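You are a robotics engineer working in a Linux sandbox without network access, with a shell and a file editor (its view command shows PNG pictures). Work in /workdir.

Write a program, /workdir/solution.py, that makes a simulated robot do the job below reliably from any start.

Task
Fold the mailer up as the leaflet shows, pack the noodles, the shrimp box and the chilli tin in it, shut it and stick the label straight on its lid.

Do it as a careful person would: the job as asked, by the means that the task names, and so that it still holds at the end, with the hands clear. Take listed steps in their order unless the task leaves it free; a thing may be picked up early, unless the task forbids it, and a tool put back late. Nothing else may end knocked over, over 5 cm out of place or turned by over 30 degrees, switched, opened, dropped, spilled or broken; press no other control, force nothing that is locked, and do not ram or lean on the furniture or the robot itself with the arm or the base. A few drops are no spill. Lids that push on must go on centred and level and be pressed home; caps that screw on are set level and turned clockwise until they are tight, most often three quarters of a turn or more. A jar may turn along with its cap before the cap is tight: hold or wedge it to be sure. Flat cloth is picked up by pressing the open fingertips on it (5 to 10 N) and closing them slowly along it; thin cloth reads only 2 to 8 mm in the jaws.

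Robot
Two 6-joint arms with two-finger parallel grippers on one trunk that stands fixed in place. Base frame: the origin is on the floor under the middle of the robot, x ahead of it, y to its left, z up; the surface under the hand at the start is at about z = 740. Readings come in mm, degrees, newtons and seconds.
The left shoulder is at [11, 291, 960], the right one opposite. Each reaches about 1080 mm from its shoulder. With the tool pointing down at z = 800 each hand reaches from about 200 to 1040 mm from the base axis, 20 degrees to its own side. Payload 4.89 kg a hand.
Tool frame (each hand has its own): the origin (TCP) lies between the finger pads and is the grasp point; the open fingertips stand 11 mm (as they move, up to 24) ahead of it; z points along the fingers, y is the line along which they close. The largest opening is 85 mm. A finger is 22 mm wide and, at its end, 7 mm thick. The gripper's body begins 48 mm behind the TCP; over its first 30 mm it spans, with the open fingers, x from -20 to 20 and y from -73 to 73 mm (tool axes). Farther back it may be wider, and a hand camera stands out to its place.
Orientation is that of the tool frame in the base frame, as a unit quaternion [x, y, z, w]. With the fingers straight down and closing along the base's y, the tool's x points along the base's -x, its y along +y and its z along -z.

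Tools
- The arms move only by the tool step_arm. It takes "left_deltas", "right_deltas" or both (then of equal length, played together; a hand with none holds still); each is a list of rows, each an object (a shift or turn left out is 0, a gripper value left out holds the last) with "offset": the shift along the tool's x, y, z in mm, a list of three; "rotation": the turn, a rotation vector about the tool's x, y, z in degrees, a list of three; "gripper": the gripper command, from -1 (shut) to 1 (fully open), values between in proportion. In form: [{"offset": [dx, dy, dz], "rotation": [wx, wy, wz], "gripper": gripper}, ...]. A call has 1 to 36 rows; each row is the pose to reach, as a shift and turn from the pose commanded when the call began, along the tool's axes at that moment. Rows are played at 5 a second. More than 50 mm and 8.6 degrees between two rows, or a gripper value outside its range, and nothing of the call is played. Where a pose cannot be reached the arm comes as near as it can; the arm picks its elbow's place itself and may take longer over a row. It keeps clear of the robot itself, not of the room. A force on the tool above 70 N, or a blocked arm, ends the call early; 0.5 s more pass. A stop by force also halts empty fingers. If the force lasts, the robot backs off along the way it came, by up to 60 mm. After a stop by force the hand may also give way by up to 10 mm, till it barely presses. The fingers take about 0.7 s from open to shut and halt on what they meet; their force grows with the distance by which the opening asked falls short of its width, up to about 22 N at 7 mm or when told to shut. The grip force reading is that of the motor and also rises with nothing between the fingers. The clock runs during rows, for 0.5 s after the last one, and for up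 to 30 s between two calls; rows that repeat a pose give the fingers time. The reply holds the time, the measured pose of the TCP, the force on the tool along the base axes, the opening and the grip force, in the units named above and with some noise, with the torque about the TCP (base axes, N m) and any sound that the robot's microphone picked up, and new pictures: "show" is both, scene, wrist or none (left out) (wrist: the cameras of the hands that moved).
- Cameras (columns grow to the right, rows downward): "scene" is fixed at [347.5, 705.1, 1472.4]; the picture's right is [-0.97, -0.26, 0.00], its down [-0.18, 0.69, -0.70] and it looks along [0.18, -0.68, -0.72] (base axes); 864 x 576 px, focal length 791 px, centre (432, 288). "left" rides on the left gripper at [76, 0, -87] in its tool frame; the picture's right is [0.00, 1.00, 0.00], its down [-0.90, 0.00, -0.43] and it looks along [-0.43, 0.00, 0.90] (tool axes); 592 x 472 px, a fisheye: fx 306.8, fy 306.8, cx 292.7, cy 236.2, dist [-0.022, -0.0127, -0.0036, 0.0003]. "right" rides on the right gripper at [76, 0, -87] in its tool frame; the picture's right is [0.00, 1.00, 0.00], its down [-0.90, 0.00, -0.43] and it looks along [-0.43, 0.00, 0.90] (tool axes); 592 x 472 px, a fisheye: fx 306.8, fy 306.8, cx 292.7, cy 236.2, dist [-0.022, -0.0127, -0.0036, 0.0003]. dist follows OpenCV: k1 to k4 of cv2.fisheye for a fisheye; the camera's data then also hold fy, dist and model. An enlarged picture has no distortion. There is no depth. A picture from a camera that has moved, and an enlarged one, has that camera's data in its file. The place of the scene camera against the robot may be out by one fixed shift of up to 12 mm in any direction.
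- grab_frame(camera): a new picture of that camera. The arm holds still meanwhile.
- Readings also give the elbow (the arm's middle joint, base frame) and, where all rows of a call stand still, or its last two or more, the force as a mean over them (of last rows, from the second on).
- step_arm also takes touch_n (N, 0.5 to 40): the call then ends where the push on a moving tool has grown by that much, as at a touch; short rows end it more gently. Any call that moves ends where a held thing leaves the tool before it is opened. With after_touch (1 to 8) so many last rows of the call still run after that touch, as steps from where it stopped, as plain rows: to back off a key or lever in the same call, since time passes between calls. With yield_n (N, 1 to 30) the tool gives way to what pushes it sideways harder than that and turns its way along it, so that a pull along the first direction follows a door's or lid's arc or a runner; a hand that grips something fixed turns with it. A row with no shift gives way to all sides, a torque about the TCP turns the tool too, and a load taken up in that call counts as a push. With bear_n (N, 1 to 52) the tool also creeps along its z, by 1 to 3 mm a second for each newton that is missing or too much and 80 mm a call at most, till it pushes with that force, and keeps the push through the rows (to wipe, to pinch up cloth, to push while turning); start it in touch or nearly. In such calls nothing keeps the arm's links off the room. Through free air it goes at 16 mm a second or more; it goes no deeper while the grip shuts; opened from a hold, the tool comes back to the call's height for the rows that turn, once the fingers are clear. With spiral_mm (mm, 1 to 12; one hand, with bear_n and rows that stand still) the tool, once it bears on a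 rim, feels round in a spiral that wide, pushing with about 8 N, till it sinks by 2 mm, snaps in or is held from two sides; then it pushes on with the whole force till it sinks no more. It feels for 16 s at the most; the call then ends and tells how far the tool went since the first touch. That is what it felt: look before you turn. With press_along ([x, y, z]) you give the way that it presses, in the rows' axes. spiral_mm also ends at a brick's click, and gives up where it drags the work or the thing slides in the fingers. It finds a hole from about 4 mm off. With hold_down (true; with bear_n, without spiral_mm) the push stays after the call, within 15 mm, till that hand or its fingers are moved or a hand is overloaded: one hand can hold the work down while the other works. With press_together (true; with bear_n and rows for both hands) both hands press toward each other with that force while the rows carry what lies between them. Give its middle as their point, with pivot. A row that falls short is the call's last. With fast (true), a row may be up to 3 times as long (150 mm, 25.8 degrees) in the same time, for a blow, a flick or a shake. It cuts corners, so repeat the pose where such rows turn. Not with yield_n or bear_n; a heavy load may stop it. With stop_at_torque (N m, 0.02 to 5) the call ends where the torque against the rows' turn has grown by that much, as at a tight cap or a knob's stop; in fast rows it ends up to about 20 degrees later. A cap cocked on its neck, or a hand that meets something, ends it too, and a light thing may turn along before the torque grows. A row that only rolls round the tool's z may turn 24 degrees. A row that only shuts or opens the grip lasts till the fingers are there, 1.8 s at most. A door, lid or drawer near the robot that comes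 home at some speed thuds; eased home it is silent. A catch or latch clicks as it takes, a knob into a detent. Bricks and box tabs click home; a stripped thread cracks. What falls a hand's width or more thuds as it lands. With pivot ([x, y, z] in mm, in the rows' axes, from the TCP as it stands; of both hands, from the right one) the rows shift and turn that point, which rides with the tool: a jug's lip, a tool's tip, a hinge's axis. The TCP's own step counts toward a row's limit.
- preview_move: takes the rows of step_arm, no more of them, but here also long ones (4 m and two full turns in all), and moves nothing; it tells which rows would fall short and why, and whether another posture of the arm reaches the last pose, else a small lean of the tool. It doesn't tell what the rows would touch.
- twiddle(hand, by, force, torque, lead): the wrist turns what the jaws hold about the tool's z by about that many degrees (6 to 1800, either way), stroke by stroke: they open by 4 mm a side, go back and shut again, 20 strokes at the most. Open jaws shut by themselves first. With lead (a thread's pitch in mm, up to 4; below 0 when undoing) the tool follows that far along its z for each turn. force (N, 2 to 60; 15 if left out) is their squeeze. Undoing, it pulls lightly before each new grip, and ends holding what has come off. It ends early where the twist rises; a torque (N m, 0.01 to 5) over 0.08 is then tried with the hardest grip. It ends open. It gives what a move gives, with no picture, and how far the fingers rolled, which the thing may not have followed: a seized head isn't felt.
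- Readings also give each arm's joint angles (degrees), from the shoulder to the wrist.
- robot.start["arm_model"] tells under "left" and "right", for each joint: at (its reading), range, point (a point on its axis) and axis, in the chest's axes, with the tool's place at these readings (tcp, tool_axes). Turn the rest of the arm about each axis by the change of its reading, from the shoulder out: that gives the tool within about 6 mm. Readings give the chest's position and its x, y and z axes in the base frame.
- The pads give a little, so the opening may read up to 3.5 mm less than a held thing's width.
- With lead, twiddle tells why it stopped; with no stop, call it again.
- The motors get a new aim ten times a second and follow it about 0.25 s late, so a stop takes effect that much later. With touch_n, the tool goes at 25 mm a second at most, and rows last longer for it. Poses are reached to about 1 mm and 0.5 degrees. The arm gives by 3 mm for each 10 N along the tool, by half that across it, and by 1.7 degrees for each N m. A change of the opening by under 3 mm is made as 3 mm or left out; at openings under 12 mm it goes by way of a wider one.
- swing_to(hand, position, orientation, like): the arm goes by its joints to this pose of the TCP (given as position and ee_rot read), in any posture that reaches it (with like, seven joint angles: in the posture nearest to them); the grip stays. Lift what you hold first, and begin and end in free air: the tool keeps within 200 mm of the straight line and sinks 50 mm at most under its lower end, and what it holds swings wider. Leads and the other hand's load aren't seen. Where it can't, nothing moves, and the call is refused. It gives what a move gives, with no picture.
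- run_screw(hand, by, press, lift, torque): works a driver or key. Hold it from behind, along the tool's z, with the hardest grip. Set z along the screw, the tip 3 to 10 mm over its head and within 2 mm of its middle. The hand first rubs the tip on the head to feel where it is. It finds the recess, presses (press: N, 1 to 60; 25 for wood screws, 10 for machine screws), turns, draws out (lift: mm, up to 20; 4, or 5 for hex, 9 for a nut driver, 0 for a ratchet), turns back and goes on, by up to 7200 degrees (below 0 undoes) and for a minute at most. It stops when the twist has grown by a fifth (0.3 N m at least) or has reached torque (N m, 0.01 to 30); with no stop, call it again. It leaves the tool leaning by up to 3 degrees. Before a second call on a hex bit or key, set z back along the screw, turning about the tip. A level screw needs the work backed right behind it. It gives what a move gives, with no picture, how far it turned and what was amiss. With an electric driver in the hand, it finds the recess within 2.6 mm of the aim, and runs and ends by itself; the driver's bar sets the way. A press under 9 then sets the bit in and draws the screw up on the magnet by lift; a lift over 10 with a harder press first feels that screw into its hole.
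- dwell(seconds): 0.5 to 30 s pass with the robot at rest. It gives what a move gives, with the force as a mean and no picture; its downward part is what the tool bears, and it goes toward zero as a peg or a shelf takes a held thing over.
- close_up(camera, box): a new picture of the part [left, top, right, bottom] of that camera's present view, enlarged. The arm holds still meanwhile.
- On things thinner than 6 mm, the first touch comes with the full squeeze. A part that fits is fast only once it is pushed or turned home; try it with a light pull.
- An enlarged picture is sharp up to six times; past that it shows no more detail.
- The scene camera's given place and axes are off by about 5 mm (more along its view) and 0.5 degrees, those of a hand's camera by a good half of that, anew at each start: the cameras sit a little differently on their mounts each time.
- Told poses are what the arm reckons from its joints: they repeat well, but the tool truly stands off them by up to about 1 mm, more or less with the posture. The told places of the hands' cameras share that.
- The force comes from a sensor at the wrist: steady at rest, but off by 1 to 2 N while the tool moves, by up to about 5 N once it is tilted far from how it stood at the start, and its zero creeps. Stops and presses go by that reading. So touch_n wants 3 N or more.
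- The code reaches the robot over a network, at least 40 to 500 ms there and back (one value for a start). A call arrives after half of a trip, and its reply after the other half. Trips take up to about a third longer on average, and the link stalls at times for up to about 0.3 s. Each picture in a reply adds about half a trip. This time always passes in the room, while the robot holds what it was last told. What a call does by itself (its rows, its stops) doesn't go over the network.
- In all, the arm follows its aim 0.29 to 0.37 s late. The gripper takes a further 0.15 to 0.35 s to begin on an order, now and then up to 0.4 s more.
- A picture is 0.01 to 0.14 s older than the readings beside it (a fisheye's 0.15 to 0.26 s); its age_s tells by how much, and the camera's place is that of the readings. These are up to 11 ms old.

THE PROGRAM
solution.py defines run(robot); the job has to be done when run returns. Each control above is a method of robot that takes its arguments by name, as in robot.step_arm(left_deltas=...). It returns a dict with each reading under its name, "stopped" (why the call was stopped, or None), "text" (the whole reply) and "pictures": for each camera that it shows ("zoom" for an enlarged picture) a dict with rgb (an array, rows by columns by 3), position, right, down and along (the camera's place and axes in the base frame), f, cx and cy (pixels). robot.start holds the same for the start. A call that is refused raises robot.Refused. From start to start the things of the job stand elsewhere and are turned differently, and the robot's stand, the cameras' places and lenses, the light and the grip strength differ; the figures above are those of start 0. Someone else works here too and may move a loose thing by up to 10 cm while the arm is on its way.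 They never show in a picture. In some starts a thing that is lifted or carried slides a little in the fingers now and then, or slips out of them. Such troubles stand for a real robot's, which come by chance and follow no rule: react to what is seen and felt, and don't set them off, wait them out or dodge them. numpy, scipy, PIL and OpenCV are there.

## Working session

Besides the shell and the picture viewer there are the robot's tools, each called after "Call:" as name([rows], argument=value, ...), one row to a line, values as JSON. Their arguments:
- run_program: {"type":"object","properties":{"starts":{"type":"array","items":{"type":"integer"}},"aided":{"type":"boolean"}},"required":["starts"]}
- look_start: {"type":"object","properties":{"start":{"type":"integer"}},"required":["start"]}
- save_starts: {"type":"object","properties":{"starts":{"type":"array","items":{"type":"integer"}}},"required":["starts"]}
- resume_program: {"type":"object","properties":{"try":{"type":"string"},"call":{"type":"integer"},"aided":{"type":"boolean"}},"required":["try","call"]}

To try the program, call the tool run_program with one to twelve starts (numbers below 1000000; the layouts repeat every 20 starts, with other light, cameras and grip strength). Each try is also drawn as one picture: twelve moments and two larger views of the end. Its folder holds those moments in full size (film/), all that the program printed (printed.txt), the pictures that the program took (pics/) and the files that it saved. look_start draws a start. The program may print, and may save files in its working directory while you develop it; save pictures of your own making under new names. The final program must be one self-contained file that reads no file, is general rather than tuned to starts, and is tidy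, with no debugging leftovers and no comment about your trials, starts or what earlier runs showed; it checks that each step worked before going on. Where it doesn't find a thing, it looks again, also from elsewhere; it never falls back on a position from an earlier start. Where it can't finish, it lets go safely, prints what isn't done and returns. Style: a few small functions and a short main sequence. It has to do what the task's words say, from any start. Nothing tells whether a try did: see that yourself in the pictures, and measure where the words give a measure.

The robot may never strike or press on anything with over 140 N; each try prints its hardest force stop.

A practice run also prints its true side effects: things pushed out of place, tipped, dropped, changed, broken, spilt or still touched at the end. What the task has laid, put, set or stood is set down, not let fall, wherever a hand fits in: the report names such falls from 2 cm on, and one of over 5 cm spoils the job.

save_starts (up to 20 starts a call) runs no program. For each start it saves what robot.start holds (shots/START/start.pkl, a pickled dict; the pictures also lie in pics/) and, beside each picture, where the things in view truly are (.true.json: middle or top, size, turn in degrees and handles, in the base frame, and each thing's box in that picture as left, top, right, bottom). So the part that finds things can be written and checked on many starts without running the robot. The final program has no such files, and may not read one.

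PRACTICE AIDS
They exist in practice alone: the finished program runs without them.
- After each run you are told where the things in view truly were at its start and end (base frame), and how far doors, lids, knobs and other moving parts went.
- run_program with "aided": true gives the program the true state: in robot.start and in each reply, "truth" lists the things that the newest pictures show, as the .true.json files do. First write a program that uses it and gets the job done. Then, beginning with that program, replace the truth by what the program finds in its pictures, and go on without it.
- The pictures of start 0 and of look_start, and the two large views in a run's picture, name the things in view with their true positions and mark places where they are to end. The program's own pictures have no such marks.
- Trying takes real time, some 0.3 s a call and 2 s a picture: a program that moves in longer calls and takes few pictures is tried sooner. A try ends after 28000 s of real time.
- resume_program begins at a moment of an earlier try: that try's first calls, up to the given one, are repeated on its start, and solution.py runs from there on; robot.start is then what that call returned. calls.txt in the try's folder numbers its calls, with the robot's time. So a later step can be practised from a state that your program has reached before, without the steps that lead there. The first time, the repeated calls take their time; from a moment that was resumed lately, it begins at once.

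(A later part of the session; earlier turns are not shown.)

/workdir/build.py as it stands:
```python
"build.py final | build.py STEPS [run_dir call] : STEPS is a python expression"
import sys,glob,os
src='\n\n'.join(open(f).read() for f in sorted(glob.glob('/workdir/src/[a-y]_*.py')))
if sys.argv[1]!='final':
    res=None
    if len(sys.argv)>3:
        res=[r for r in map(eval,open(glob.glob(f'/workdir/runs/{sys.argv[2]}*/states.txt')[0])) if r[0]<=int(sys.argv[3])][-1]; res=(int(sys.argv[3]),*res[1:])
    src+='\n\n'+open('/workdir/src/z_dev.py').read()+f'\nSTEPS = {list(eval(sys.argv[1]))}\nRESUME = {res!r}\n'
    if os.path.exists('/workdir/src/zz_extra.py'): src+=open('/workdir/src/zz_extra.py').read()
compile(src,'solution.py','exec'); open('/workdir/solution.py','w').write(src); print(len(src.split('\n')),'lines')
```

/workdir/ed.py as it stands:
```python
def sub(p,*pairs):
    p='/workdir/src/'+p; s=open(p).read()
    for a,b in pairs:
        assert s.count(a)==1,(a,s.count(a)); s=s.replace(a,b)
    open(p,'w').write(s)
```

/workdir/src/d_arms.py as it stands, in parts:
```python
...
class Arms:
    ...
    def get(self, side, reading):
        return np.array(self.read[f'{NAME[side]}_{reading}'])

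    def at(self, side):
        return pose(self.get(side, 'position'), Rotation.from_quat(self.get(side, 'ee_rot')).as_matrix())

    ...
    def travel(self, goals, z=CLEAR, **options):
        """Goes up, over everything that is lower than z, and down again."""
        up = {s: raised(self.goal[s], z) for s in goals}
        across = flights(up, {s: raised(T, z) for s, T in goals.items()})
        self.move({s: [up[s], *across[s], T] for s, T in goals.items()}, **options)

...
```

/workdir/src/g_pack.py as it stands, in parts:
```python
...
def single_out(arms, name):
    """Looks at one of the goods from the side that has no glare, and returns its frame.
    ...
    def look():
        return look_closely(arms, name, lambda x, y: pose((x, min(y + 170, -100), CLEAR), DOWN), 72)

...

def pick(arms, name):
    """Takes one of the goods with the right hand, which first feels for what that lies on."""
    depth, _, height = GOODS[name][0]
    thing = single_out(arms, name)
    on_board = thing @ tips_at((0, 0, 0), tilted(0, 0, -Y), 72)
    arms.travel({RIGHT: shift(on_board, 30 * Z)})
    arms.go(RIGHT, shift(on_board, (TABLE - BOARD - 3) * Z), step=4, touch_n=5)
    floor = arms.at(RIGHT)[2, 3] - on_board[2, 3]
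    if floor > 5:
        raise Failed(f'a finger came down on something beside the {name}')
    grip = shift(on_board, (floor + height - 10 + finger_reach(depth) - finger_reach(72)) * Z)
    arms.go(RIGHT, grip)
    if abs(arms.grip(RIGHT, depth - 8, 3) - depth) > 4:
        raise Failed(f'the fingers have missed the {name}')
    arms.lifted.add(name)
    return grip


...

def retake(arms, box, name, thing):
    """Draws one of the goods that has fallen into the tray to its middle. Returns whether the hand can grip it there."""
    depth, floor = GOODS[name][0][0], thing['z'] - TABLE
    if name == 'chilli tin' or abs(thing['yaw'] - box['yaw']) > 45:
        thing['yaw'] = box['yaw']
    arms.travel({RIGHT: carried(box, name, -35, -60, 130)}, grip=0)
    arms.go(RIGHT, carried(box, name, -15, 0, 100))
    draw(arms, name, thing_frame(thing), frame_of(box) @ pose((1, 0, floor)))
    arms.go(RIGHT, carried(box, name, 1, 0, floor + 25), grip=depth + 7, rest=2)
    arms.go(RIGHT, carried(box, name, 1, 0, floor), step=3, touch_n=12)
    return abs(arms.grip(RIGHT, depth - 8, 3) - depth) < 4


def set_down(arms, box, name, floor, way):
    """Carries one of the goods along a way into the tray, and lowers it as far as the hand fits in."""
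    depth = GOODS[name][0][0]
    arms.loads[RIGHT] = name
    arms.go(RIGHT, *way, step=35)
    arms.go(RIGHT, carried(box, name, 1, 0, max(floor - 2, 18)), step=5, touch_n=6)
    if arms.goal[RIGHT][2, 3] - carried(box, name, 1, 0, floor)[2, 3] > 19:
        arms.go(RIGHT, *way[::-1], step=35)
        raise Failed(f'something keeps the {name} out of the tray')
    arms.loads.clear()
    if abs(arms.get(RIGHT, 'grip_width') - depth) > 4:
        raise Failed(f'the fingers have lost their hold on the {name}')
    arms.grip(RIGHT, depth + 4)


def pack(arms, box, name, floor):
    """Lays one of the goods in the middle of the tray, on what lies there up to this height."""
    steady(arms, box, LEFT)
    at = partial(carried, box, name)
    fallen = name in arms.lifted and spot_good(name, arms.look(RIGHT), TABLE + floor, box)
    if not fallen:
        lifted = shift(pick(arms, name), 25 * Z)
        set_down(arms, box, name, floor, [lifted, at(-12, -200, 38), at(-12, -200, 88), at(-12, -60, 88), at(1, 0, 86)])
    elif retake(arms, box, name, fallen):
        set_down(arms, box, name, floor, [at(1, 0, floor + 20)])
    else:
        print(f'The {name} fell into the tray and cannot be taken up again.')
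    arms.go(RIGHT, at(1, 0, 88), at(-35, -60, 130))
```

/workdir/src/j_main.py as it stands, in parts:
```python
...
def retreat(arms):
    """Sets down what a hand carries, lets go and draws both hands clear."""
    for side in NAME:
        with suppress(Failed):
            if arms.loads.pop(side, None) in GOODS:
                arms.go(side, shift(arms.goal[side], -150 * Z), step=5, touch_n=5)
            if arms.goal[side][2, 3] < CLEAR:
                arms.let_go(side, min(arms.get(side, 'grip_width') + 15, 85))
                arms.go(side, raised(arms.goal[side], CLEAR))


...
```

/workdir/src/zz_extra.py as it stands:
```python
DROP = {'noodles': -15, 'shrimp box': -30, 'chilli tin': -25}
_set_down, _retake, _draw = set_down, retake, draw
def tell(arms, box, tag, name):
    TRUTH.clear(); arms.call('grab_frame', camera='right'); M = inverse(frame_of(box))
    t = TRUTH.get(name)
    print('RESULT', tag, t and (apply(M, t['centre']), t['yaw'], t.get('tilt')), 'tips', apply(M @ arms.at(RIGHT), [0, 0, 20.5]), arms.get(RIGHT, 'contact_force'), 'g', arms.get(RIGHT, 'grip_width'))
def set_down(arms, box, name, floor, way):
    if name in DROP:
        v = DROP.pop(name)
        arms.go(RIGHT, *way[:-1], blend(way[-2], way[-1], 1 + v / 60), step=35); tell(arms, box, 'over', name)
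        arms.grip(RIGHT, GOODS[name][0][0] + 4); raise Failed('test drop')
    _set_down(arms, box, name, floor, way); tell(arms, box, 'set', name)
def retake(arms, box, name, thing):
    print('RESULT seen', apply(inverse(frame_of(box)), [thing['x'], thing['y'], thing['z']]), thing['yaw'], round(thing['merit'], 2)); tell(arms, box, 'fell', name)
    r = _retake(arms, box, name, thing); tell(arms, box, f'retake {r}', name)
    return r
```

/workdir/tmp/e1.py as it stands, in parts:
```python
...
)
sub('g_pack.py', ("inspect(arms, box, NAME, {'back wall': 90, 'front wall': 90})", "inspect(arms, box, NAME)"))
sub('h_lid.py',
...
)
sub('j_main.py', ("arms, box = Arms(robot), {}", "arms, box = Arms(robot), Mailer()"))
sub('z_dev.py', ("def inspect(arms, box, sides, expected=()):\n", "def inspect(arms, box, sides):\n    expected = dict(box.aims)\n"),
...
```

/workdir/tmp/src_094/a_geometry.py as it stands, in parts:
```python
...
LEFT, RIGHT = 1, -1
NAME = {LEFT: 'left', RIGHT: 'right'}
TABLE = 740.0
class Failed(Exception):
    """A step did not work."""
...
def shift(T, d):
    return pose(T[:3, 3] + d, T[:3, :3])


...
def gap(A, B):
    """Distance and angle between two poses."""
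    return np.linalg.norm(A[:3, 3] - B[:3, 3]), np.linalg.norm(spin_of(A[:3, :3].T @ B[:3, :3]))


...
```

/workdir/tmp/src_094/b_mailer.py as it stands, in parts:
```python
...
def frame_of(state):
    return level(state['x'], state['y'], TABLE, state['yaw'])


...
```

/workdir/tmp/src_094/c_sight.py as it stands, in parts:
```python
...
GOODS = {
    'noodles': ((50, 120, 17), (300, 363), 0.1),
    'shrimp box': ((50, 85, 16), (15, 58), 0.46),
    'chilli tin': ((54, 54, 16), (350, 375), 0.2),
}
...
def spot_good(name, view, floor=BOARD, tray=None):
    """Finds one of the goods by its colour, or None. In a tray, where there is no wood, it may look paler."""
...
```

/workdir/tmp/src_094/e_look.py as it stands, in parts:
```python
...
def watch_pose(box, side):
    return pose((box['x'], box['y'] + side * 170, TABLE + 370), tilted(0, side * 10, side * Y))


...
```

```bash
cd /workdir && cat src/h_lid.py && cat src/i_label.py && cat runs/095_start78/printed.txt | head -50 && ls runs/095_start78/pics | head -50
```

```text
# ---------------------------------------------------------------- shutting

def fold_wing(arms, box, side):
    """Sweeps a wing forward with one finger, then pinches it flat on the lid; it springs back square."""
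    name, R = f'{NAME[side]} wing', tilted(0, side * 60, side * Y)
    steady(arms, box, -side)
    B = frame_of(box)

    def swept(angle, clear=0):
        P = placed(name, {'back wall': 90, 'lid': np.interp(angle, [0, 20, 50, 90], [0, 7, 7, 2]), name: angle})
        u, v = np.interp(angle, [40, 90], [182.5, 189.5]), np.interp(angle, [40, 90], [137, 129])
        finger = np.interp(angle, [0, 45, 90], [42.5, 39, 36.5]) * X + 11 * R[:, 0]
        return B @ tips_at(apply(P, [u, side * v, -1.5 - clear]) + finger, R, 60)

    def at(u, v):
        return B @ tips_at((u, side * v, 128), R, 60)

    arms.travel({side: back(swept(0, 8), 70)}, grip=60)
    arms.go(side, swept(0, 8))
    box.aims = {name: 94}
    arms.go(side, *map(swept, range(10, 91, 10)), at(50, 80), at(55, 68), at(58.5, 58), step=15)
    arms.grip(side, 0, 4)
    arms.grip(side, 70, 1)
    arms.go(side, at(50, 75), at(45, 110), shift(at(45, 170), 40 * Z), step=30)
    stand_by(arms, box, LEFT, RIGHT)
    inspect(arms, box, NAME)
    if box[name] < 80:
        raise Failed(f'the {name} does not stay folded')


def lid_folds(slope, flap=0):
    return {'back wall': 90, 'lid': 90 - slope, 'flap': flap}


def crease_flap(arms, box):
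    """Pinches the flap and bends it forward, so that it leans out over the tray."""
    steady(arms, box, RIGHT)

    def bent(slope, flap):
        P = placed('flap', lid_folds(slope, flap))
        R = pointing(-spin(15 * P[:3, 2]) @ P[:3, 0], Y)
        return frame_of(box) @ tips_at(apply(P, [292.5, 10, 0]), R)

    start = 90 - box.get('lid', 0), box.get('flap', 0)
    arms.travel({LEFT: back(bent(*start), 50)}, grip=50)
    arms.pinch(LEFT, bent(*start))
    box.aims = {'lid': 0, 'flap': 39}
    arms.go(LEFT, *(bent(90 + min(flap / 3, 20), flap) for flap in np.linspace(start[1], 82, 13)), rest=2)
    arms.go(LEFT, bent(100, 65), bent(92, 55))
    arms.let_go(LEFT, 40)
    stand_by(arms, box, LEFT)
    inspect(arms, box, [LEFT])
    if box['flap'] < 25:
        raise Failed('the flap does not stay bent')


CUP = 52


def finger_on(name, folds, u, lean, end):
    """The left hand, open by CUP, with its front (-1) or rear (1) fingertip on the outside of a panel."""
    P, R = placed(name, folds), tilted(-lean, 4, Y)
    way = end * np.sign(R[0, 1])
    corners = np.array([[x * a, way * (CUP / 2 + y), z] for x, y, z in ((11, 0, 0), (11, 6.5, 0), (7, 12.5, -6))
                        for a in (-1, 1)]) @ R.T
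    lowest = corners[np.argmax(corners @ P[:3, 2])]
    return tips_at(apply(P, [u, 25, -1.5]) - lowest * [1, 0, 1], R, CUP)


def shut_lid(arms, box):
    """Cups the flap and the lid in the open hand, tucks the flap behind the front wall, and presses."""
    steady(arms, box, RIGHT)
    B = frame_of(box)

    def cupped(slope, flap):
        lean = np.degrees(np.arcsin((43 * np.sin(np.radians(flap)) + 2) / CUP)) - slope
        return B @ finger_on('flap', lid_folds(slope, flap), 297.5, max(lean, 0), -1)

    slopes = 85, 76, 68, 60, 53, 47, 41, 26
    flaps = 52, 66, 80, 93, 104, 112, 116, 116
    first = min(85, 90 - box['lid'] - 4)
    arms.travel({LEFT: shift(cupped(first, box['flap']), (15, 0, 25))}, grip=CUP)
    box.aims = {'lid': 55, 'flap': 50}
    arms.go(LEFT, *(cupped(s, np.interp(s, slopes[::-1], flaps[::-1])) for s in np.linspace(first, 26, 24)), step=8)
    arms.go(LEFT, *(B @ finger_on('lid', lid_folds(slope), 134.5 + u, 25, 1)
                    for slope, u in ((24, 80), (20, 92), (12, 100), (2, 104))), step=8)
    arms.bear(LEFT, 12)
    arms.rise(LEFT, 90)
    arms.travel({side: B @ pose((0, side * 200, 200), tilted(0, side * 20, side * Y)) for side in NAME},
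                z=TABLE + 200, grip=85)
    outcomes = [box | {'lid': lid, 'flap': flap} for lid, flap in ((91, 88), (82, 92), (72, 98), (55, 50))]
    box.update(fit_mailer([arms.look(side) for side in NAME], outcomes, {}))
    box.aims = {}
    if box['lid'] < 85:
        raise Failed('the lid does not stay shut')
# ---------------------------------------------------------------- labelling

LABEL_ON_LID = level(-1, -22, 75, 0)


def label_grip(turn, dip=35):
    """The left hand, turned to come from the left, on the label's near left corner, which it bends up by dip."""
    aside = np.sin(np.radians(turn))
    flat = tips_at((-26.3 - 11 * aside, 30 - 4 * aside, 0), spin(-turn * Z) @ pointing(X, -Y))
    return about(-15.3 * X, dip * Y) @ flat


def take_label(arms):
    """Pinches the label where it juts out, and rolls it off the feeder from its left edge. Returns the hand's turn."""
    L = look_closely(arms, 'label', lambda x, y: pose((x - 20, y + 15, FEEDER + 110), tilted(0, 0, -Y)), 38)

    def way(turn):
        stages = [(-24, 60, 0), (-24, 0, 0), *((0, 0, roll) for roll in range(0, 25, 4)), (0, 8, 24), (0, 22, 0)]
        return [L @ shift(about(15.3 * Y, roll * X) @ label_grip(turn), (u, 0, h)) for u, h, roll in stages]

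    turn = next((t for t in (0, 30, 45, 60, 75) if arms.reaches(LEFT, way(t))), None)
    if turn is None:
        raise Failed('the label is out of reach')
    above, before, grip, *peel = way(turn)
    arms.fly({LEFT: above})
    arms.go(LEFT, before, step=20)
    if arms.go(LEFT, grip, step=5, touch_n=6):
        raise Failed('the fingers do not get round the label')
    arms.grip(LEFT, 0, 3)
    arms.loads[LEFT] = 'label'
    arms.go(LEFT, *peel, step=2)
    arms.go(LEFT, shift(grip, 90 * Z), step=15)
    return turn


def lay_label(arms, L, turn):
    """Sets the far edge of the hanging label on the lid, and swings the rest down about that edge."""
    def held(height):
        ahead = 61.3 - np.sqrt(61.3 ** 2 - min(height, 47) ** 2)
        return L @ shift(label_grip(turn, np.interp(height, [1, 36], [55, 35])), (ahead, 0, height))

    for T in (arms.goal[LEFT], held(90)):
        arms.fly({LEFT: shift(T, max(0, 570 - T[0, 3]) * X)})
    arms.go(LEFT, held(90), held(70))
    arms.go(LEFT, *map(held, (54, 47, 42, 36, 30, 23, 15, 5, 1)), step=5, rest=1)
    arms.loads.clear()
    arms.let_go(RIGHT, 60)
    arms.travel({RIGHT: L @ tips_at((5, -25, 50), tilted(0, -35, -Y))}, z=TABLE + 140, grip=0)
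    arms.hold_down(RIGHT, L @ tips_at((5, -5, 3), tilted(0, -35, -Y)), 12)
    arms.grip(LEFT, 12, 3)
    arms.go(LEFT, back(held(1), 30), step=3)
    arms.go(LEFT, back(held(1), 70), step=8)


def label_on_lid(arms, box, side):
    """The label, if a hand's camera sees it at about its place on the lid."""
    L = frame_of(box) @ LABEL_ON_LID
    return settle_label(arms.look(side), {'x': L[0, 3], 'y': L[1, 3], 'z': L[2, 3], 'yaw': box['yaw']})


def put_label(arms, box):
    steady(arms, box, RIGHT)
    if not label_on_lid(arms, box, LEFT):
        lay_label(arms, frame_of(box) @ LABEL_ON_LID, take_label(arms))
    stand_by(arms, box, LEFT)


def smooth_label(arms, box):
    """Presses the label down all over with the shut right hand, and checks that it lies straight."""
    for u, v in product((-31, 0, 31), (-31, 0, 31)):
        tips = frame_of(box) @ LABEL_ON_LID @ tips_at((u, v, 0), tilted(0, -10, -Y))
        arms.go(RIGHT, raised(arms.goal[RIGHT], tips[2, 3] + 20), shift(tips, 20 * Z), shift(tips, 8 * Z), grip=0)
        arms.go(RIGHT, shift(tips, -5 * Z), step=4, touch_n=8)
    stand_by(arms, box, RIGHT)
    label = label_on_lid(arms, box, RIGHT) or label_on_lid(arms, box, LEFT)
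    if not label or abs(label['yaw'] - box['yaw']) > 5:
        raise Failed('the label is not seen straight on the lid')
188 pack('noodles',) RESULT over (array([ -2.2, -13.4,  93. ]), -91.0, 2) tips [ -2.  -14.6  92.5] [ 0.  -0.3  0.1] g 49.9
189 pack('noodles',) Trouble: test drop.
214 pack('noodles',) Trouble: a finger came down on something beside the noodles.
224 pack('noodles',) Trouble: the mailer is not seen in the shape that it should have.
227 pack('noodles',) Trouble: the mailer is not seen in the shape that it should have.
227 pack('noodles',) GAVE UP the mailer is not seen in the shape that it should have ['inspect:1351', 'inspect:632', 'fit_mailer:1368', 'fit_mailer:351']
227 pack('noodles',) end call 227 t 476.8
208_right.json
208_right.png
212_right.json
212_right.png
217_right.json
217_right.png
219_right.json
219_right.png
220_right.json
220_right.png
227_right.json
227_right.png
237_left.json
237_left.png
238_right.json
238_right.png
241_right.json
241_right.png
246_right.json
246_right.png
247_right.json
247_right.png
249_right.json
249_right.png
251_right.json
251_right.png
252_right.json
252_right.png
264_left.json
264_left.png
265_right.json
265_right.png
267_left.json
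267_left.png
268_right.json
268_right.png
```

```bash
cd /workdir && python - <<'E'
from ed import sub
sub('g_pack.py',
('''def pick(arms, name):
    """Takes one of the goods with the right hand, which first feels for what that lies on."""
    depth, _, height = GOODS[name][0]
    thing = single_out(arms, name)
''','''def pick(arms, box, name):
    """Takes one of the goods with the right hand, which first feels for what that lies on."""
    depth, _, height = GOODS[name][0]
    thing = single_out(arms, name)
    if gap(thing, frame_of(box))[0] < 120:
        raise Failed(f'the {name} has come to lie on the tray')
'''),
('''def retake(arms, box, name, thing):
    """Draws one of the goods that has fallen into the tray to its middle. Returns whether the hand can grip it there."""
''','''def spot_in_tray(arms, box, name, floor):
    """Looks straight into the tray for one of the goods."""
    arms.travel({RIGHT: shift(watch_pose(box, RIGHT), (-20, 150, 0))})
    return spot_good(name, arms.look(RIGHT), TABLE + floor, box)


def retake(arms, box, name, thing):
    """Draws one of the goods that has fallen into the tray to its middle. Returns whether it is gripped there."""
'''),
("spot_good(name, arms.look(RIGHT), TABLE + floor, box)\n    if not","spot_in_tray(arms, box, name, floor)\n    if not"),
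("pick(arms, name), 25","pick(arms, box, name), 25"))
sub('j_main.py',
('''draws both hands clear."""
    for side in NAME:
''','''draws both hands clear, last the one that bears down."""
    for side in sorted(NAME, key=lambda side: arms.get(side, 'contact_force')[2]):
'''),
("min(arms.get(side, 'grip_width') + 15, 85)","np.clip(arms.get(side, 'grip_width') + 4, 24, 85)"))
E
python build.py '[5,6,7]' 094_start78 171
```

```text
1438 lines
```

Call:
resume_program(try="094_start78", call=171, aided=true)

```text
start 78: the program ran to its end; ended at 663 s after 152 calls; force stops 0; side effects: kit box left side is still touched; kit box left roll is still touched; kit noodles was dropped, not set down; noodles was let fall 8 cm into its place; picture: runs/096_start78/film.png
truly, at the start (base frame, mm): mailer middle [462.0, 116.0, 741.0], turned -114.0 degrees; noodles middle [560.0, -267.0, 758.0], turned -64.0 degrees; mailer inside top [466.0, 114.0, 743.0], turned -114.0 degrees; shrimp box middle [477.0, -298.0, 758.0], turned -69.0 degrees; chilli tin middle [399.0, -338.0, 758.0], turned -66.0 degrees; label middle [481.0, 462.0, 815.0], turned -68.0 degrees; mailer left outer wall middle [516.0, 240.0, 741.0], turned to 0.0 degrees (shut 90.0, open 0.0); mailer left back ear middle [600.0, 189.0, 741.0], turned to 0.0 degrees (shut 90.0, open 0.0); mailer left wall top middle [532.0, 276.0, 741.0], turned to 0.0 degrees (shut 90.0, open 0.0); mailer back wall middle [552.0, 77.0, 741.0], turned to -0.0 degrees (shut 90.0, open 0.0); goods board middle [479.0, -302.0, 745.0], turned -66.0 degrees; mailer left inner wall middle [548.0, 312.0, 741.0], turned to 0.0 degrees (shut 90.0, open 0.0); mailer left front ear middle [423.0, 267.0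, 741.0], turned to -0.0 degrees (shut 90.0, open 0.0); mailer left lid wing middle [686.0, 143.0, 741.0], turned to 0.0 degrees (shut 90.0, open 0.0); mailer front wall middle [373.0, 155.0, 741.0], turned to 0.0 degrees (shut 90.0, open 0.0); mailer lid middle [641.0, 38.0, 741.0], turned to -0.0 degrees (shut 90.0, open 0.0)
truly, at the end (base frame, mm): mailer middle [501.0, 111.0, 742.0], turned -90.0 degrees; noodles middle [503.0, 111.0, 752.0], turned -92.0 degrees; mailer inside top [505.0, 111.0, 743.0], turned -90.0 degrees; shrimp box middle [502.0, 106.0, 768.0], turned -89.0 degrees; chilli tin middle [502.0, 112.0, 784.0], turned -54.0 degrees; label middle [481.0, 462.0, 815.0], turned -68.0 degrees; mailer left wall top middle [501.0, 206.0, 814.0], turned to 93.3 degrees (shut 90.0, open 0.0); mailer left outer wall middle [501.0, 210.0, 778.0], turned to 89.6 degrees (shut 90.0, open 0.0); mailer left inner wall middle [501.0, 202.0, 778.0], turned to 86.1 degrees (shut 90.0, open 0.0); mailer left front ear middle [466.0, 206.0, 777.0], turned to 89.5 degrees (shut 90.0, open 0.0); mailer left lid wing middle [565.0, 226.0, 874.0], turned to 0.1 degrees (shut 90.0, open 0.0); mailer right wall top middle [500.0, 16.0, 814.0], turned to 93.1 degrees (shut 90.0, open 0.0); mailer right lid wing middle [565.0, -3.0, 875.0], turned to 1.2 degrees (shut 90.0, open 0.0); mailer lid middle [565.0, 111.0, 874.0], turned to -1.4 degrees (shut 90.0, open 0.0); mailer right inner wall middle [500.0, 20.0, 778.0], turned to 86.3 degrees (shut 90.0, open 0.0); mailer right outer wall middle [500.0, 13.0, 778.0], turned to 89.6 degrees (shut 90.0, open 0.0)
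truly, parts that move: mailer left outer wall turns from 90 (shut) to 0 (open) degrees: 0 at the start, 0 to 89.8 on the way, 89.6 at the end; mailer left back ear turns from 90 (shut) to 0 (open) degrees: 0 at the start, 0 to 89.6 on the way, 89.5 at the end; mailer left wall top turns from 90 (shut) to 0 (open) degrees: 0 at the start, 0 to 93.3 on the way, 93.3 at the end; mailer back wall turns from 90 (shut) to 0 (open) degrees: -0 at the start, -0 to 89.6 on the way, 89.2 at the end; mailer left inner wall turns from 90 (shut) to 0 (open) degrees: 0 at the start, 0 to 86.1 on the way, 86.1 at the end; mailer left front ear turns from 90 (shut) to 0 (open) degrees: -0 at the start, -0 to 89.6 on the way, 89.5 at the end; mailer left lid wing turns from 90 (shut) to 0 (open) degrees: 0 at the start, 0 to 0.1 on the way, 0.1 at the end; mailer front wall turns from 90 (shut) to 0 (open) degrees: 0 at the start, 0 to 90.4 on the way, 89.5 at the end
188 pack('noodles',) RESULT over (array([ -2.8, -13.6,  91. ]), -90.0, 2) tips [ -2.7 -15.1  93.1] [ 0.  -0.2 -0.4] g 49.9
189 pack('noodles',) Trouble: test drop.
208 pack('noodles',) RESULT seen [  0.7 -12.2   3. ] -2 0.85
209 pack('noodles',) RESULT fell (array([ -2.3, -13.2,  13. ]), -91.0, 1) tips [-20.1 -15.7 350.3] [-0.2 -0.6  0.4] g 58.0
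220 pack('noodles',) RESULT retake True (array([ 0.7, -0.2, 12. ]), -89.0, 0) tips [ 1.5 -0.3 10.9] [-0.6  0.2  2.8] g 50.8
224 pack('noodles',) RESULT set (array([ 1.7, -0.2, 12. ]), -92.0, 0) tips [ 1.5 -0.2 25.3] [-0.5  0.1  1.5] g 54.5
242 pack('shrimp box',) RESULT over (array([ -4.2, -28.2,  94. ]), -91.0, 2) tips [ -3.8 -29.9  92.9] [0.6 0.1 0. ] g 48.7
243 pack('shrimp box',) Trouble: test drop.
262 pack('shrimp box',) RESULT seen [ -2.9 -23.6  20. ] 2 0.98
263 pack('shrimp box',) RESULT fell (array([ -3.8, -26.6,  29. ]), -86.0, 0) tips [-18.3 -15.4 349.4] [ 0.  -0.4  0.2] g 57.7
274 pack('shrimp box',) RESULT retake True (array([ 1. , -4.6, 28. ]), -88.0, 0) tips [ 0.7  0.3 26.6] [-1.4  1.2  2.7] g 49.3
278 pack('shrimp box',) RESULT set (array([ 1. , -3.6, 28. ]), -88.0, 0) tips [ 1.4 -0.2 26.3] [-0.8 -0.1  0.3] g 54.8
289 pack('chilli tin',) RESULT over (array([ -15. , -208.7,    8. ]), -54.0, 0) tips [ -4.7 -24.6  92.4] [ 0.  -0.5  0.2] g 46.1
290 pack('chilli tin',) Trouble: test drop.
322 pack('chilli tin',) RESULT set (array([ 0.8,  1.6, 44. ]), -54.0, 0) tips [ 1.3 -0.3 42.9] [-0.3 -0.1 -0.2] g 58.0
323 pack('chilli tin',) end call 323 t 662.6
```

```bash
cd /workdir && sed -n 1,60p runs/096_start78/log.txt | cut -c1-220; sed -n 205,228p runs/096_start78/calls.txt | cut -c1-260
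```

```text
== pack ['noodles' '3'] call 172 t 381.0
  see 175 [498.9 110.2  -0.7] err [ 1.9 -0.8 -0.7] mf 0.000/1 0.2s
  see 179 [498.9 110.6  -0.4] err [ 1.9 -0.4 -0.4] mf 0.000/1 0.2s
  spot 181 noodles [ 560. -268.  750.   26.    1.] [ 0. -1.  0.]
RESULT over (array([ -2.8, -13.6,  91. ]), -90.0, 2) tips [ -2.7 -15.1  93.1] [ 0.  -0.2 -0.4] g 49.9
Trouble: test drop.
    stop 194 stopped in row 2 (left hand): the held thing left the tool; the commanded pose is now the measured o
  see 199 [498.1 110.4  -0. ] err [ 0.1 -0.6 -0. ] mf 0.000/1 0.6s
  see 202 [498.8 110.7  -0.2] err [ 0.8 -0.3 -0.2] mf 0.000/1 0.3s
  see 206 [499.3 110.2  -0.2] err [ 1.3 -0.8 -0.2] mf 0.001/1 0.2s
RESULT seen [  0.7 -12.2   3. ] -2 0.85
RESULT fell (array([ -2.3, -13.2,  13. ]), -91.0, 1) tips [-20.1 -15.7 350.3] [-0.2 -0.6  0.4] g 58.0
RESULT retake True (array([ 0.7, -0.2, 12. ]), -89.0, 0) tips [ 1.5 -0.3 10.9] [-0.6  0.2  2.8] g 50.8
RESULT set (array([ 1.7, -0.2, 12. ]), -92.0, 0) tips [ 1.5 -0.2 25.3] [-0.5  0.1  1.5] g 54.5
== pack ['shrimp box' '20'] call 225 t 474.9
  spot 227 shrimp box [ 479.  -298.   750.    22.     0.9] [2. 0. 1.]
  spot 236 shrimp box [ 482.  -298.   750.    22.     0.9] [ 1. -2.  1.]
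RESULT over (array([ -4.2, -28.2,  94. ]), -91.0, 2) tips [ -3.8 -29.9  92.9] [0.6 0.1 0. ] g 48.7
Trouble: test drop.
    stop 248 stopped in row 2 (left hand): the held thing left the tool; the commanded pose is now the measured o
  see 253 [498.7 110.5  -0. ] err [-0.3 -0.5 -0. ] mf 0.001/1 0.6s
  see 256 [499.4 111.   -0.2] err [ 0.4 -0.  -0.2] mf 0.000/1 0.3s
  see 260 [500.  109.6  -0.3] err [ 1.  -1.4 -0.3] mf 0.002/1 0.3s
RESULT seen [ -2.9 -23.6  20. ] 2 0.98
RESULT fell (array([ -3.8, -26.6,  29. ]), -86.0, 0) tips [-18.3 -15.4 349.4] [ 0.  -0.4  0.2] g 57.7
RESULT retake True (array([ 1. , -4.6, 28. ]), -88.0, 0) tips [ 0.7  0.3 26.6] [-1.4  1.2  2.7] g 49.3
RESULT set (array([ 1. , -3.6, 28. ]), -88.0, 0) tips [ 1.4 -0.2 26.3] [-0.8 -0.1  0.3] g 54.8
== pack ['chilli tin' '36'] call 279 t 581.0
  spot 281 chilli tin [ 401.  -340.   750.     0.     0.9] [  2.  -2. -24.]
    stop 287 stopped in row 11 (right hand): the held thing left the tool; the commanded pose is now the measured
RESULT over (array([ -15. , -208.7,    8. ]), -54.0, 0) tips [ -4.7 -24.6  92.4] [ 0.  -0.5  0.2] g 46.1
Trouble: test drop.
    stop 295 stopped in row 2 (left hand): the held thing left the tool; the commanded pose is now the measured o
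  see 300 [499.6 110.1  -0. ] err [-0.4 -0.9 -0. ] mf 0.001/1 0.6s
  see 303 [500.8 110.9  -0.2] err [ 0.8 -0.1 -0.2] mf 0.000/1 0.3s
  see 307 [501.2 110.4  -0.3] err [ 1.2 -0.6 -0.3] mf 0.000/1 0.3s
  spot 311 chilli tin [ 482. -100.  750.    0.    1.] [ -2.  -1. -36.]
  spot 313 chilli tin [ 482. -100.  750.    0.    1.] [ -2.  -1. -36.]
RESULT set (array([ 0.8,  1.6, 44. ]), -54.0, 0) tips [ 1.3 -0.3 42.9] [-0.3 -0.1 -0.2] g 58.0
end call 323 t 662.6
205 443.0 s step_arm
206 443.2 s grab_frame
207 445.7 s step_arm
208 445.9 s grab_frame
209 446.7 s grab_frame
210 449.8 s step_arm
211 451.0 s step_arm
212 452.2 s step_arm
213 456.6 s step_arm
214 459.2 s step_arm
215 461.4 s step_arm
216 462.4 s step_arm
217 463.9 s step_arm
218 466.5 s step_arm
219 468.7 s step_arm
220 468.9 s grab_frame
221 470.1 s step_arm
222 471.1 s step_arm
223 472.9 s step_arm
224 473.1 s grab_frame
225 474.9 s step_arm
226 479.1 s step_arm
227 479.3 s grab_frame
228 480.1 s grab_frame
```

View /workdir/runs/096_start78/film.png

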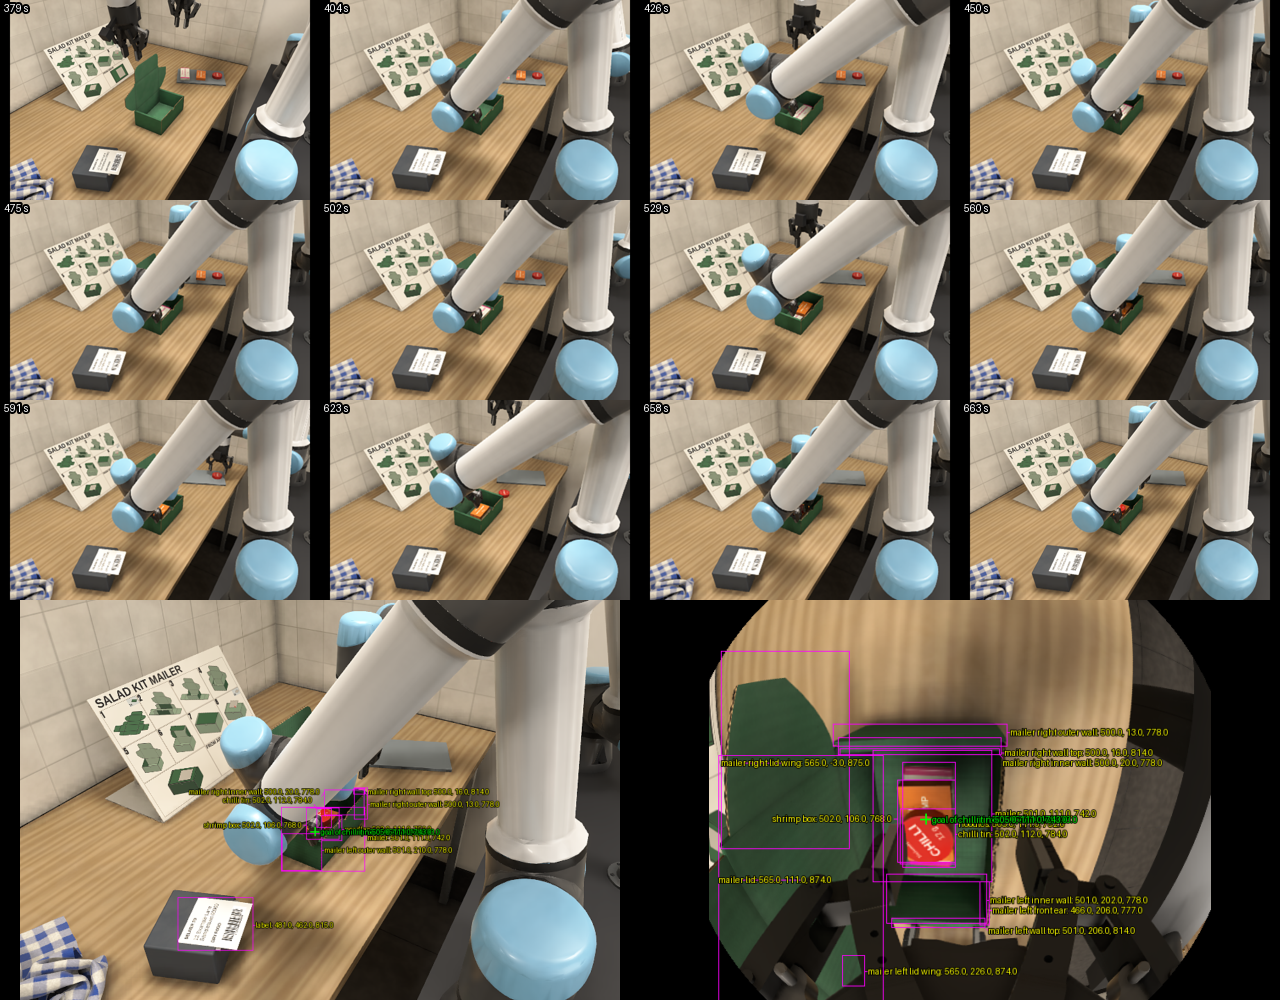

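```bash
cd /workdir && python - <<'E'
from ed import sub
sub('g_pack.py',("[at(1, 0, floor + 20)]","[at(1, 0, 86)]"))
E
python build.py '[5,6,7]' 094_start78 171
```

```text
1438 lines
```

Call:
resume_program(try="094_start78", call=171, aided=true)

```text
start 78: the program ran to its end; ended at 668 s after 154 calls; force stops 0; side effects: kit box left side is still touched; kit box left roll is still touched; kit noodles was dropped, not set down; noodles was let fall 8 cm into its place; picture: runs/097_start78/film.png
truly, at the start (base frame, mm): mailer middle [462.0, 116.0, 741.0], turned -114.0 degrees; noodles middle [560.0, -267.0, 758.0], turned -64.0 degrees; mailer inside top [466.0, 114.0, 743.0], turned -114.0 degrees; shrimp box middle [477.0, -298.0, 758.0], turned -69.0 degrees; chilli tin middle [399.0, -338.0, 758.0], turned -66.0 degrees; label middle [481.0, 462.0, 815.0], turned -68.0 degrees; mailer left outer wall middle [516.0, 240.0, 741.0], turned to 0.0 degrees (shut 90.0, open 0.0); mailer left back ear middle [600.0, 189.0, 741.0], turned to 0.0 degrees (shut 90.0, open 0.0); mailer left wall top middle [532.0, 276.0, 741.0], turned to 0.0 degrees (shut 90.0, open 0.0); mailer back wall middle [552.0, 77.0, 741.0], turned to -0.0 degrees (shut 90.0, open 0.0); goods board middle [479.0, -302.0, 745.0], turned -66.0 degrees; mailer left inner wall middle [548.0, 312.0, 741.0], turned to 0.0 degrees (shut 90.0, open 0.0); mailer left front ear middle [423.0, 267.0, 741.0], turned to -0.0 degrees (shut 90.0, open 0.0); mailer left lid wing middle [686.0, 143.0, 741.0], turned to 0.0 degrees (shut 90.0, open 0.0); mailer front wall middle [373.0, 155.0, 741.0], turned to 0.0 degrees (shut 90.0, open 0.0); mailer lid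 middle [641.0, 38.0, 741.0], turned to -0.0 degrees (shut 90.0, open 0.0)
truly, at the end (base frame, mm): mailer middle [501.0, 111.0, 742.0], turned -90.0 degrees; noodles middle [504.0, 111.0, 752.0], turned -91.0 degrees; mailer inside top [505.0, 111.0, 743.0], turned -90.0 degrees; shrimp box middle [501.0, 112.0, 768.0], turned -91.0 degrees; chilli tin middle [502.0, 109.0, 784.0], turned -65.0 degrees; label middle [481.0, 462.0, 815.0], turned -68.0 degrees; mailer left wall top middle [501.0, 206.0, 814.0], turned to 93.3 degrees (shut 90.0, open 0.0); mailer left outer wall middle [501.0, 209.0, 778.0], turned to 89.6 degrees (shut 90.0, open 0.0); mailer left inner wall middle [501.0, 202.0, 778.0], turned to 86.2 degrees (shut 90.0, open 0.0); mailer left front ear middle [467.0, 206.0, 777.0], turned to 89.6 degrees (shut 90.0, open 0.0); mailer left lid wing middle [566.0, 225.0, 874.0], turned to 0.1 degrees (shut 90.0, open 0.0); mailer right wall top middle [501.0, 16.0, 814.0], turned to 93.1 degrees (shut 90.0, open 0.0); mailer right lid wing middle [565.0, -4.0, 875.0], turned to 1.2 degrees (shut 90.0, open 0.0); mailer lid middle [566.0, 111.0, 874.0], turned to -1.5 degrees (shut 90.0, open 0.0); mailer right inner wall middle [501.0, 19.0, 778.0], turned to 86.3 degrees (shut 90.0, open 0.0); mailer right outer wall middle [501.0, 12.0, 778.0], turned to 89.6 degrees (shut 90.0, open 0.0)
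truly, parts that move: mailer left outer wall turns from 90 (shut) to 0 (open) degrees: 0 at the start, 0 to 90.3 on the way, 89.6 at the end; mailer left back ear turns from 90 (shut) to 0 (open) degrees: 0 at the start, 0 to 89.6 on the way, 89.6 at the end; mailer left wall top turns from 90 (shut) to 0 (open) degrees: 0 at the start, 0 to 93.3 on the way, 93.3 at the end; mailer back wall turns from 90 (shut) to 0 (open) degrees: -0 at the start, -0 to 89.6 on the way, 89.1 at the end; mailer left inner wall turns from 90 (shut) to 0 (open) degrees: 0 at the start, 0 to 86.2 on the way, 86.2 at the end; mailer left front ear turns from 90 (shut) to 0 (open) degrees: -0 at the start, -0 to 90.1 on the way, 89.6 at the end; mailer left lid wing turns from 90 (shut) to 0 (open) degrees: 0 at the start, 0 to 0.1 on the way, 0.1 at the end; mailer front wall turns from 90 (shut) to 0 (open) degrees: 0 at the start, 0 to 90.4 on the way, 89.5 at the end
188 pack('noodles',) RESULT over (array([ -3.9, -13.8,  94. ]), -90.0, 2) tips [ -4.1 -14.9  93.1] [ 0.1 -0.1  0.3] g 49.9
189 pack('noodles',) Trouble: test drop.
208 pack('noodles',) RESULT seen [ -2.5 -12.3   3. ] 2 0.81
209 pack('noodles',) RESULT fell (array([ -3.5, -13.3,  13. ]), -88.0, 1) tips [-21.  -16.2 349.4] [-0.1 -0.4  0.1] g 58.0
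220 pack('noodles',) RESULT retake True (array([ 1.5, -1.3, 12. ]), -90.0, 0) tips [ 1.6  0.4 11. ] [-1.6 -0.1  0.7] g 50.5
224 pack('noodles',) RESULT set (array([ 1.5, -0.3, 12. ]), -90.0, 0) tips [ 1.5  0.6 24.4] [-0.7  0.5  0.9] g 53.9
242 pack('shrimp box',) RESULT over (array([ -5.4, -28.3,  91. ]), -90.0, 3) tips [ -6.  -30.6  94.2] [-0.3 -0.1 -0.5] g 48.4
243 pack('shrimp box',) Trouble: test drop.
262 pack('shrimp box',) RESULT seen [ -3.2 -27.5  20. ] -2 0.99
263 pack('shrimp box',) RESULT fell (array([ -4.2, -28.5,  29. ]), -92.0, 1) tips [-21.5 -17.5 351.3] [-0.2 -0.7  0.6] g 57.7
274 pack('shrimp box',) RESULT retake True (array([ 0.8, -1.5, 28. ]), -90.0, 0) tips [ 0.7  0.1 27.1] [-0.7 -0.1  3.6] g 48.7
278 pack('shrimp box',) RESULT set (array([ 0.8, -1.5, 28. ]), -90.0, 0) tips [ 0.9  0.9 27.7] [ 0.6 -0.3  1.4] g 53.6
288 pack('chilli tin',) RESULT over (array([ -4.2, -23.5,  88. ]), -64.0, 2) tips [ -3.9 -25.5  90.1] [ 0.2 -0.6  0. ] g 52.8
289 pack('chilli tin',) Trouble: test drop.
308 pack('chilli tin',) RESULT seen [ -7.4 -23.9  36. ] 0 0.9
309 pack('chilli tin',) RESULT fell (array([ -7.4, -23.9,  44. ]), -65.0, 0) tips [-17.8 -18.  347.2] [-0.4 -0.6  0.1] g 61.5
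320 pack('chilli tin',) RESULT retake True (array([ 0.4, -0.8, 44. ]), -65.0, 0) tips [ 0.8  0.1 42.4] [0.2 0.1 2.5] g 53.1
324 pack('chilli tin',) RESULT set (array([ 0.4, -0.8, 44. ]), -65.0, 0) tips [ 0.8 -0.4 42. ] [-0.4  0.2  1. ] g 58.0
325 pack('chilli tin',) end call 325 t 667.4
```

```bash
cd /workdir && python - <<'E'
from ed import sub
sub('g_pack.py',("set_down(arms, box, name, floor, [at(1, 0, 86)])","set_down(arms, box, name, floor, [at(1, 0, floor + 20)])"),
("max(floor - 2, 18)","floor - 2"),
("and lowers it as far as the hand fits in.","and lowers it till it lies."))
E
mv src/zz_extra.py tmp/zz_extra_drops.py
python tmp/mkprev2.py 'range(20)' 'range(14)' '[(0,0)]'; cat tmp/mkprev2.py | head -80
```

```text
"mkprev2.py KS STEPS OFFSETS : two-arm preview of the job; KS layouts, OFFSETS list of (dedge, dy)"
import sys; sys.path.insert(0,'/workdir')
from dev import *
LAY={}
edges=[284,382,332,384,284,284,381,384,284,382,284,483,434,481,332,332,383,284,283,384]
for k in range(20):
    T=truth(k); LAY[k]=dict(edge=edges[k],**{n:(*T[n]['centre'][:2],(T[n]['yaw']+180)%180-90) for n in ('mailer','noodles','shrimp box','chilli tin','label')})
src='\n\n'.join(open(f).read() for f in sorted(glob.glob('/workdir/src/[a-y]_*.py')))
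src+=f'\nLAY={LAY!r}\nKS={list(eval(sys.argv[1]))}\nSTEPS={list(eval(sys.argv[2]))}\nOFFS={list(eval(sys.argv[3]))}\n'+'''
import traceback
class Fake(Arms):
    def __init__(s):
        s.goal={side:pose((480,side*170,TABLE+370),DOWN) for side in NAME}; s.rec=[]; s.loads={}; s.seen={}; s.clicks=0; s.lifted=set(); s.w=3
    def move(s,paths,step=45,grip=None,rest=0,**o):
        f=[f for f in traceback.extract_stack() if f.name not in ('move','go','fly','travel','press','bear','hold_down','pinch','rise','let_go','grip','stand_by')][-1]
        rows=subdivided(s.goal,paths,45); n=len(next(iter(rows.values())))
        for i in range(n):
            for side in rows: s.goal[side]=rows[side][i]
            if (n-1-i)%2==0: s.rec.append((dict(s.goal),f'{f.name}:{f.lineno}'))
        if 'bear_n' in o: s.clicks+=1
        return o.get('touch_n')==4
    def grip(s,side,opening,rest=2): s.w=opening+8 if opening>30 else 3; return s.w
    def get(s,side,what): return s.w
    def at(s,side): return s.goal[side]
    def call(s,*a,**k): pass
    def look(s,side): return None
    def reaches(s,side,poses): return REAL.reaches(side,poses)
def inspect(arms,box,sides):
    box.update(box.aims); box.aims={}
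    if arms.clicks>=box.get('slid',99): box.update(box.pop('to')); del box['slid']
    return frame_of(box)
def find(arms,name,views=()): return arms.seen[name]
def spot_good(*a): return None
def fit_mailer(v,g,s): return g[0]
def label_on_lid(arms,box,side): return side==RIGHT and {'yaw':0}
_slide=slide_blank
def slide_blank(arms,box,x,y):
    box.update(to=dict(x=x,y=y,yaw=0),slid=arms.clicks+3); _slide(arms,box,x,y)
def finger_room(*a): return 40,40
def deltas2(start,poses):
    rows=deltas(start,poses); last=np.zeros(3)
    for r in rows:
        v=np.array(r['rotation']); n=np.linalg.norm(v)+1e-9
        last=min((v,v*(1-360/n)),key=lambda w:np.linalg.norm(w-last)); r['rotation']=last.tolist()
    return rows
def run(robot):
    global REAL
    REAL=real=Arms(robot)
    real.travel({side:pose((480,side*200,TABLE+370),DOWN) for side in NAME})
    for k,(dx,dy) in product(KS,OFFS):
        L=LAY[k]; L={n:(p[0]+dx,p[1]+dy,p[2]) if n!='edge' else p+dx for n,p in L.items()}
        a=Fake(); box=Mailer(zip(('x','y','yaw'),L['mailer'])); stand_by(a,box,LEFT,RIGHT)
        for n in (*GOODS,'label'): a.seen[n]=dict(x=L[n][0],y=L[n][1],yaw=L[n][2]*(n!='chilli tin'),z=FEEDER if n=='label' else BOARD)
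        high=apply(thing_frame(a.seen['label']),[(-14,-59,0),(97,-59,0)])[:,1].min(); low=max(L[n][1] for n in GOODS)+82
        for i,(step,*args) in enumerate(plan(L['edge'],low,high).values()):
            if i>max(STEPS): break
            n0=len(a.rec)
            try: step(a,box,*args)
            except Failed as e: print(k,i,'FAILED',e)
            if i not in STEPS: del a.rec[n0:]
        rec=[r for i,r in enumerate(a.rec) if i==0 or max(max(gap(r[0][s],a.rec[i-1][0][s])) for s in NAME)>1]
        bad={}
        for i in range(0,len(rec),22):
            chunk=rec[i:i+22]; lead={s:p[(len(p)-1)%4::4][:-1] for s,p in flights(real.goal,chunk[0][0]).items()}; nl=len(lead[1])
            try: text=robot.preview_move(**{f'{NAME[s]}_deltas':deltas2(real.goal[s],lead[s]+[T[s] for T,_ in chunk]) for s in NAME})['text']
            except robot.Refused as e: print(k,'refused',e); continue
            if 'short by' in text:
                open('log.txt','a').write(f'{k} {dx} {dy} {i} lead {nl} {[t for _,t in chunk]} {text}\\n')
                for line in text.split('\\n'):
                    for m in re.finditer(r'\\(row (\\d+): ([^;]*); short by ([\\d.]+) mm and ([\\d.]+)',line):
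                        j=int(m[1])-1-nl; key=j>=0 and (line[:1],chunk[j][1],m[2][:30])
                        if key: bad[key]=max(bad.get(key,(0,0)),(float(m[3]),float(m[4])))
        if bad: print(k,(dx,dy),bad)
'''
open('/workdir/solution.py','w').write(src)
```

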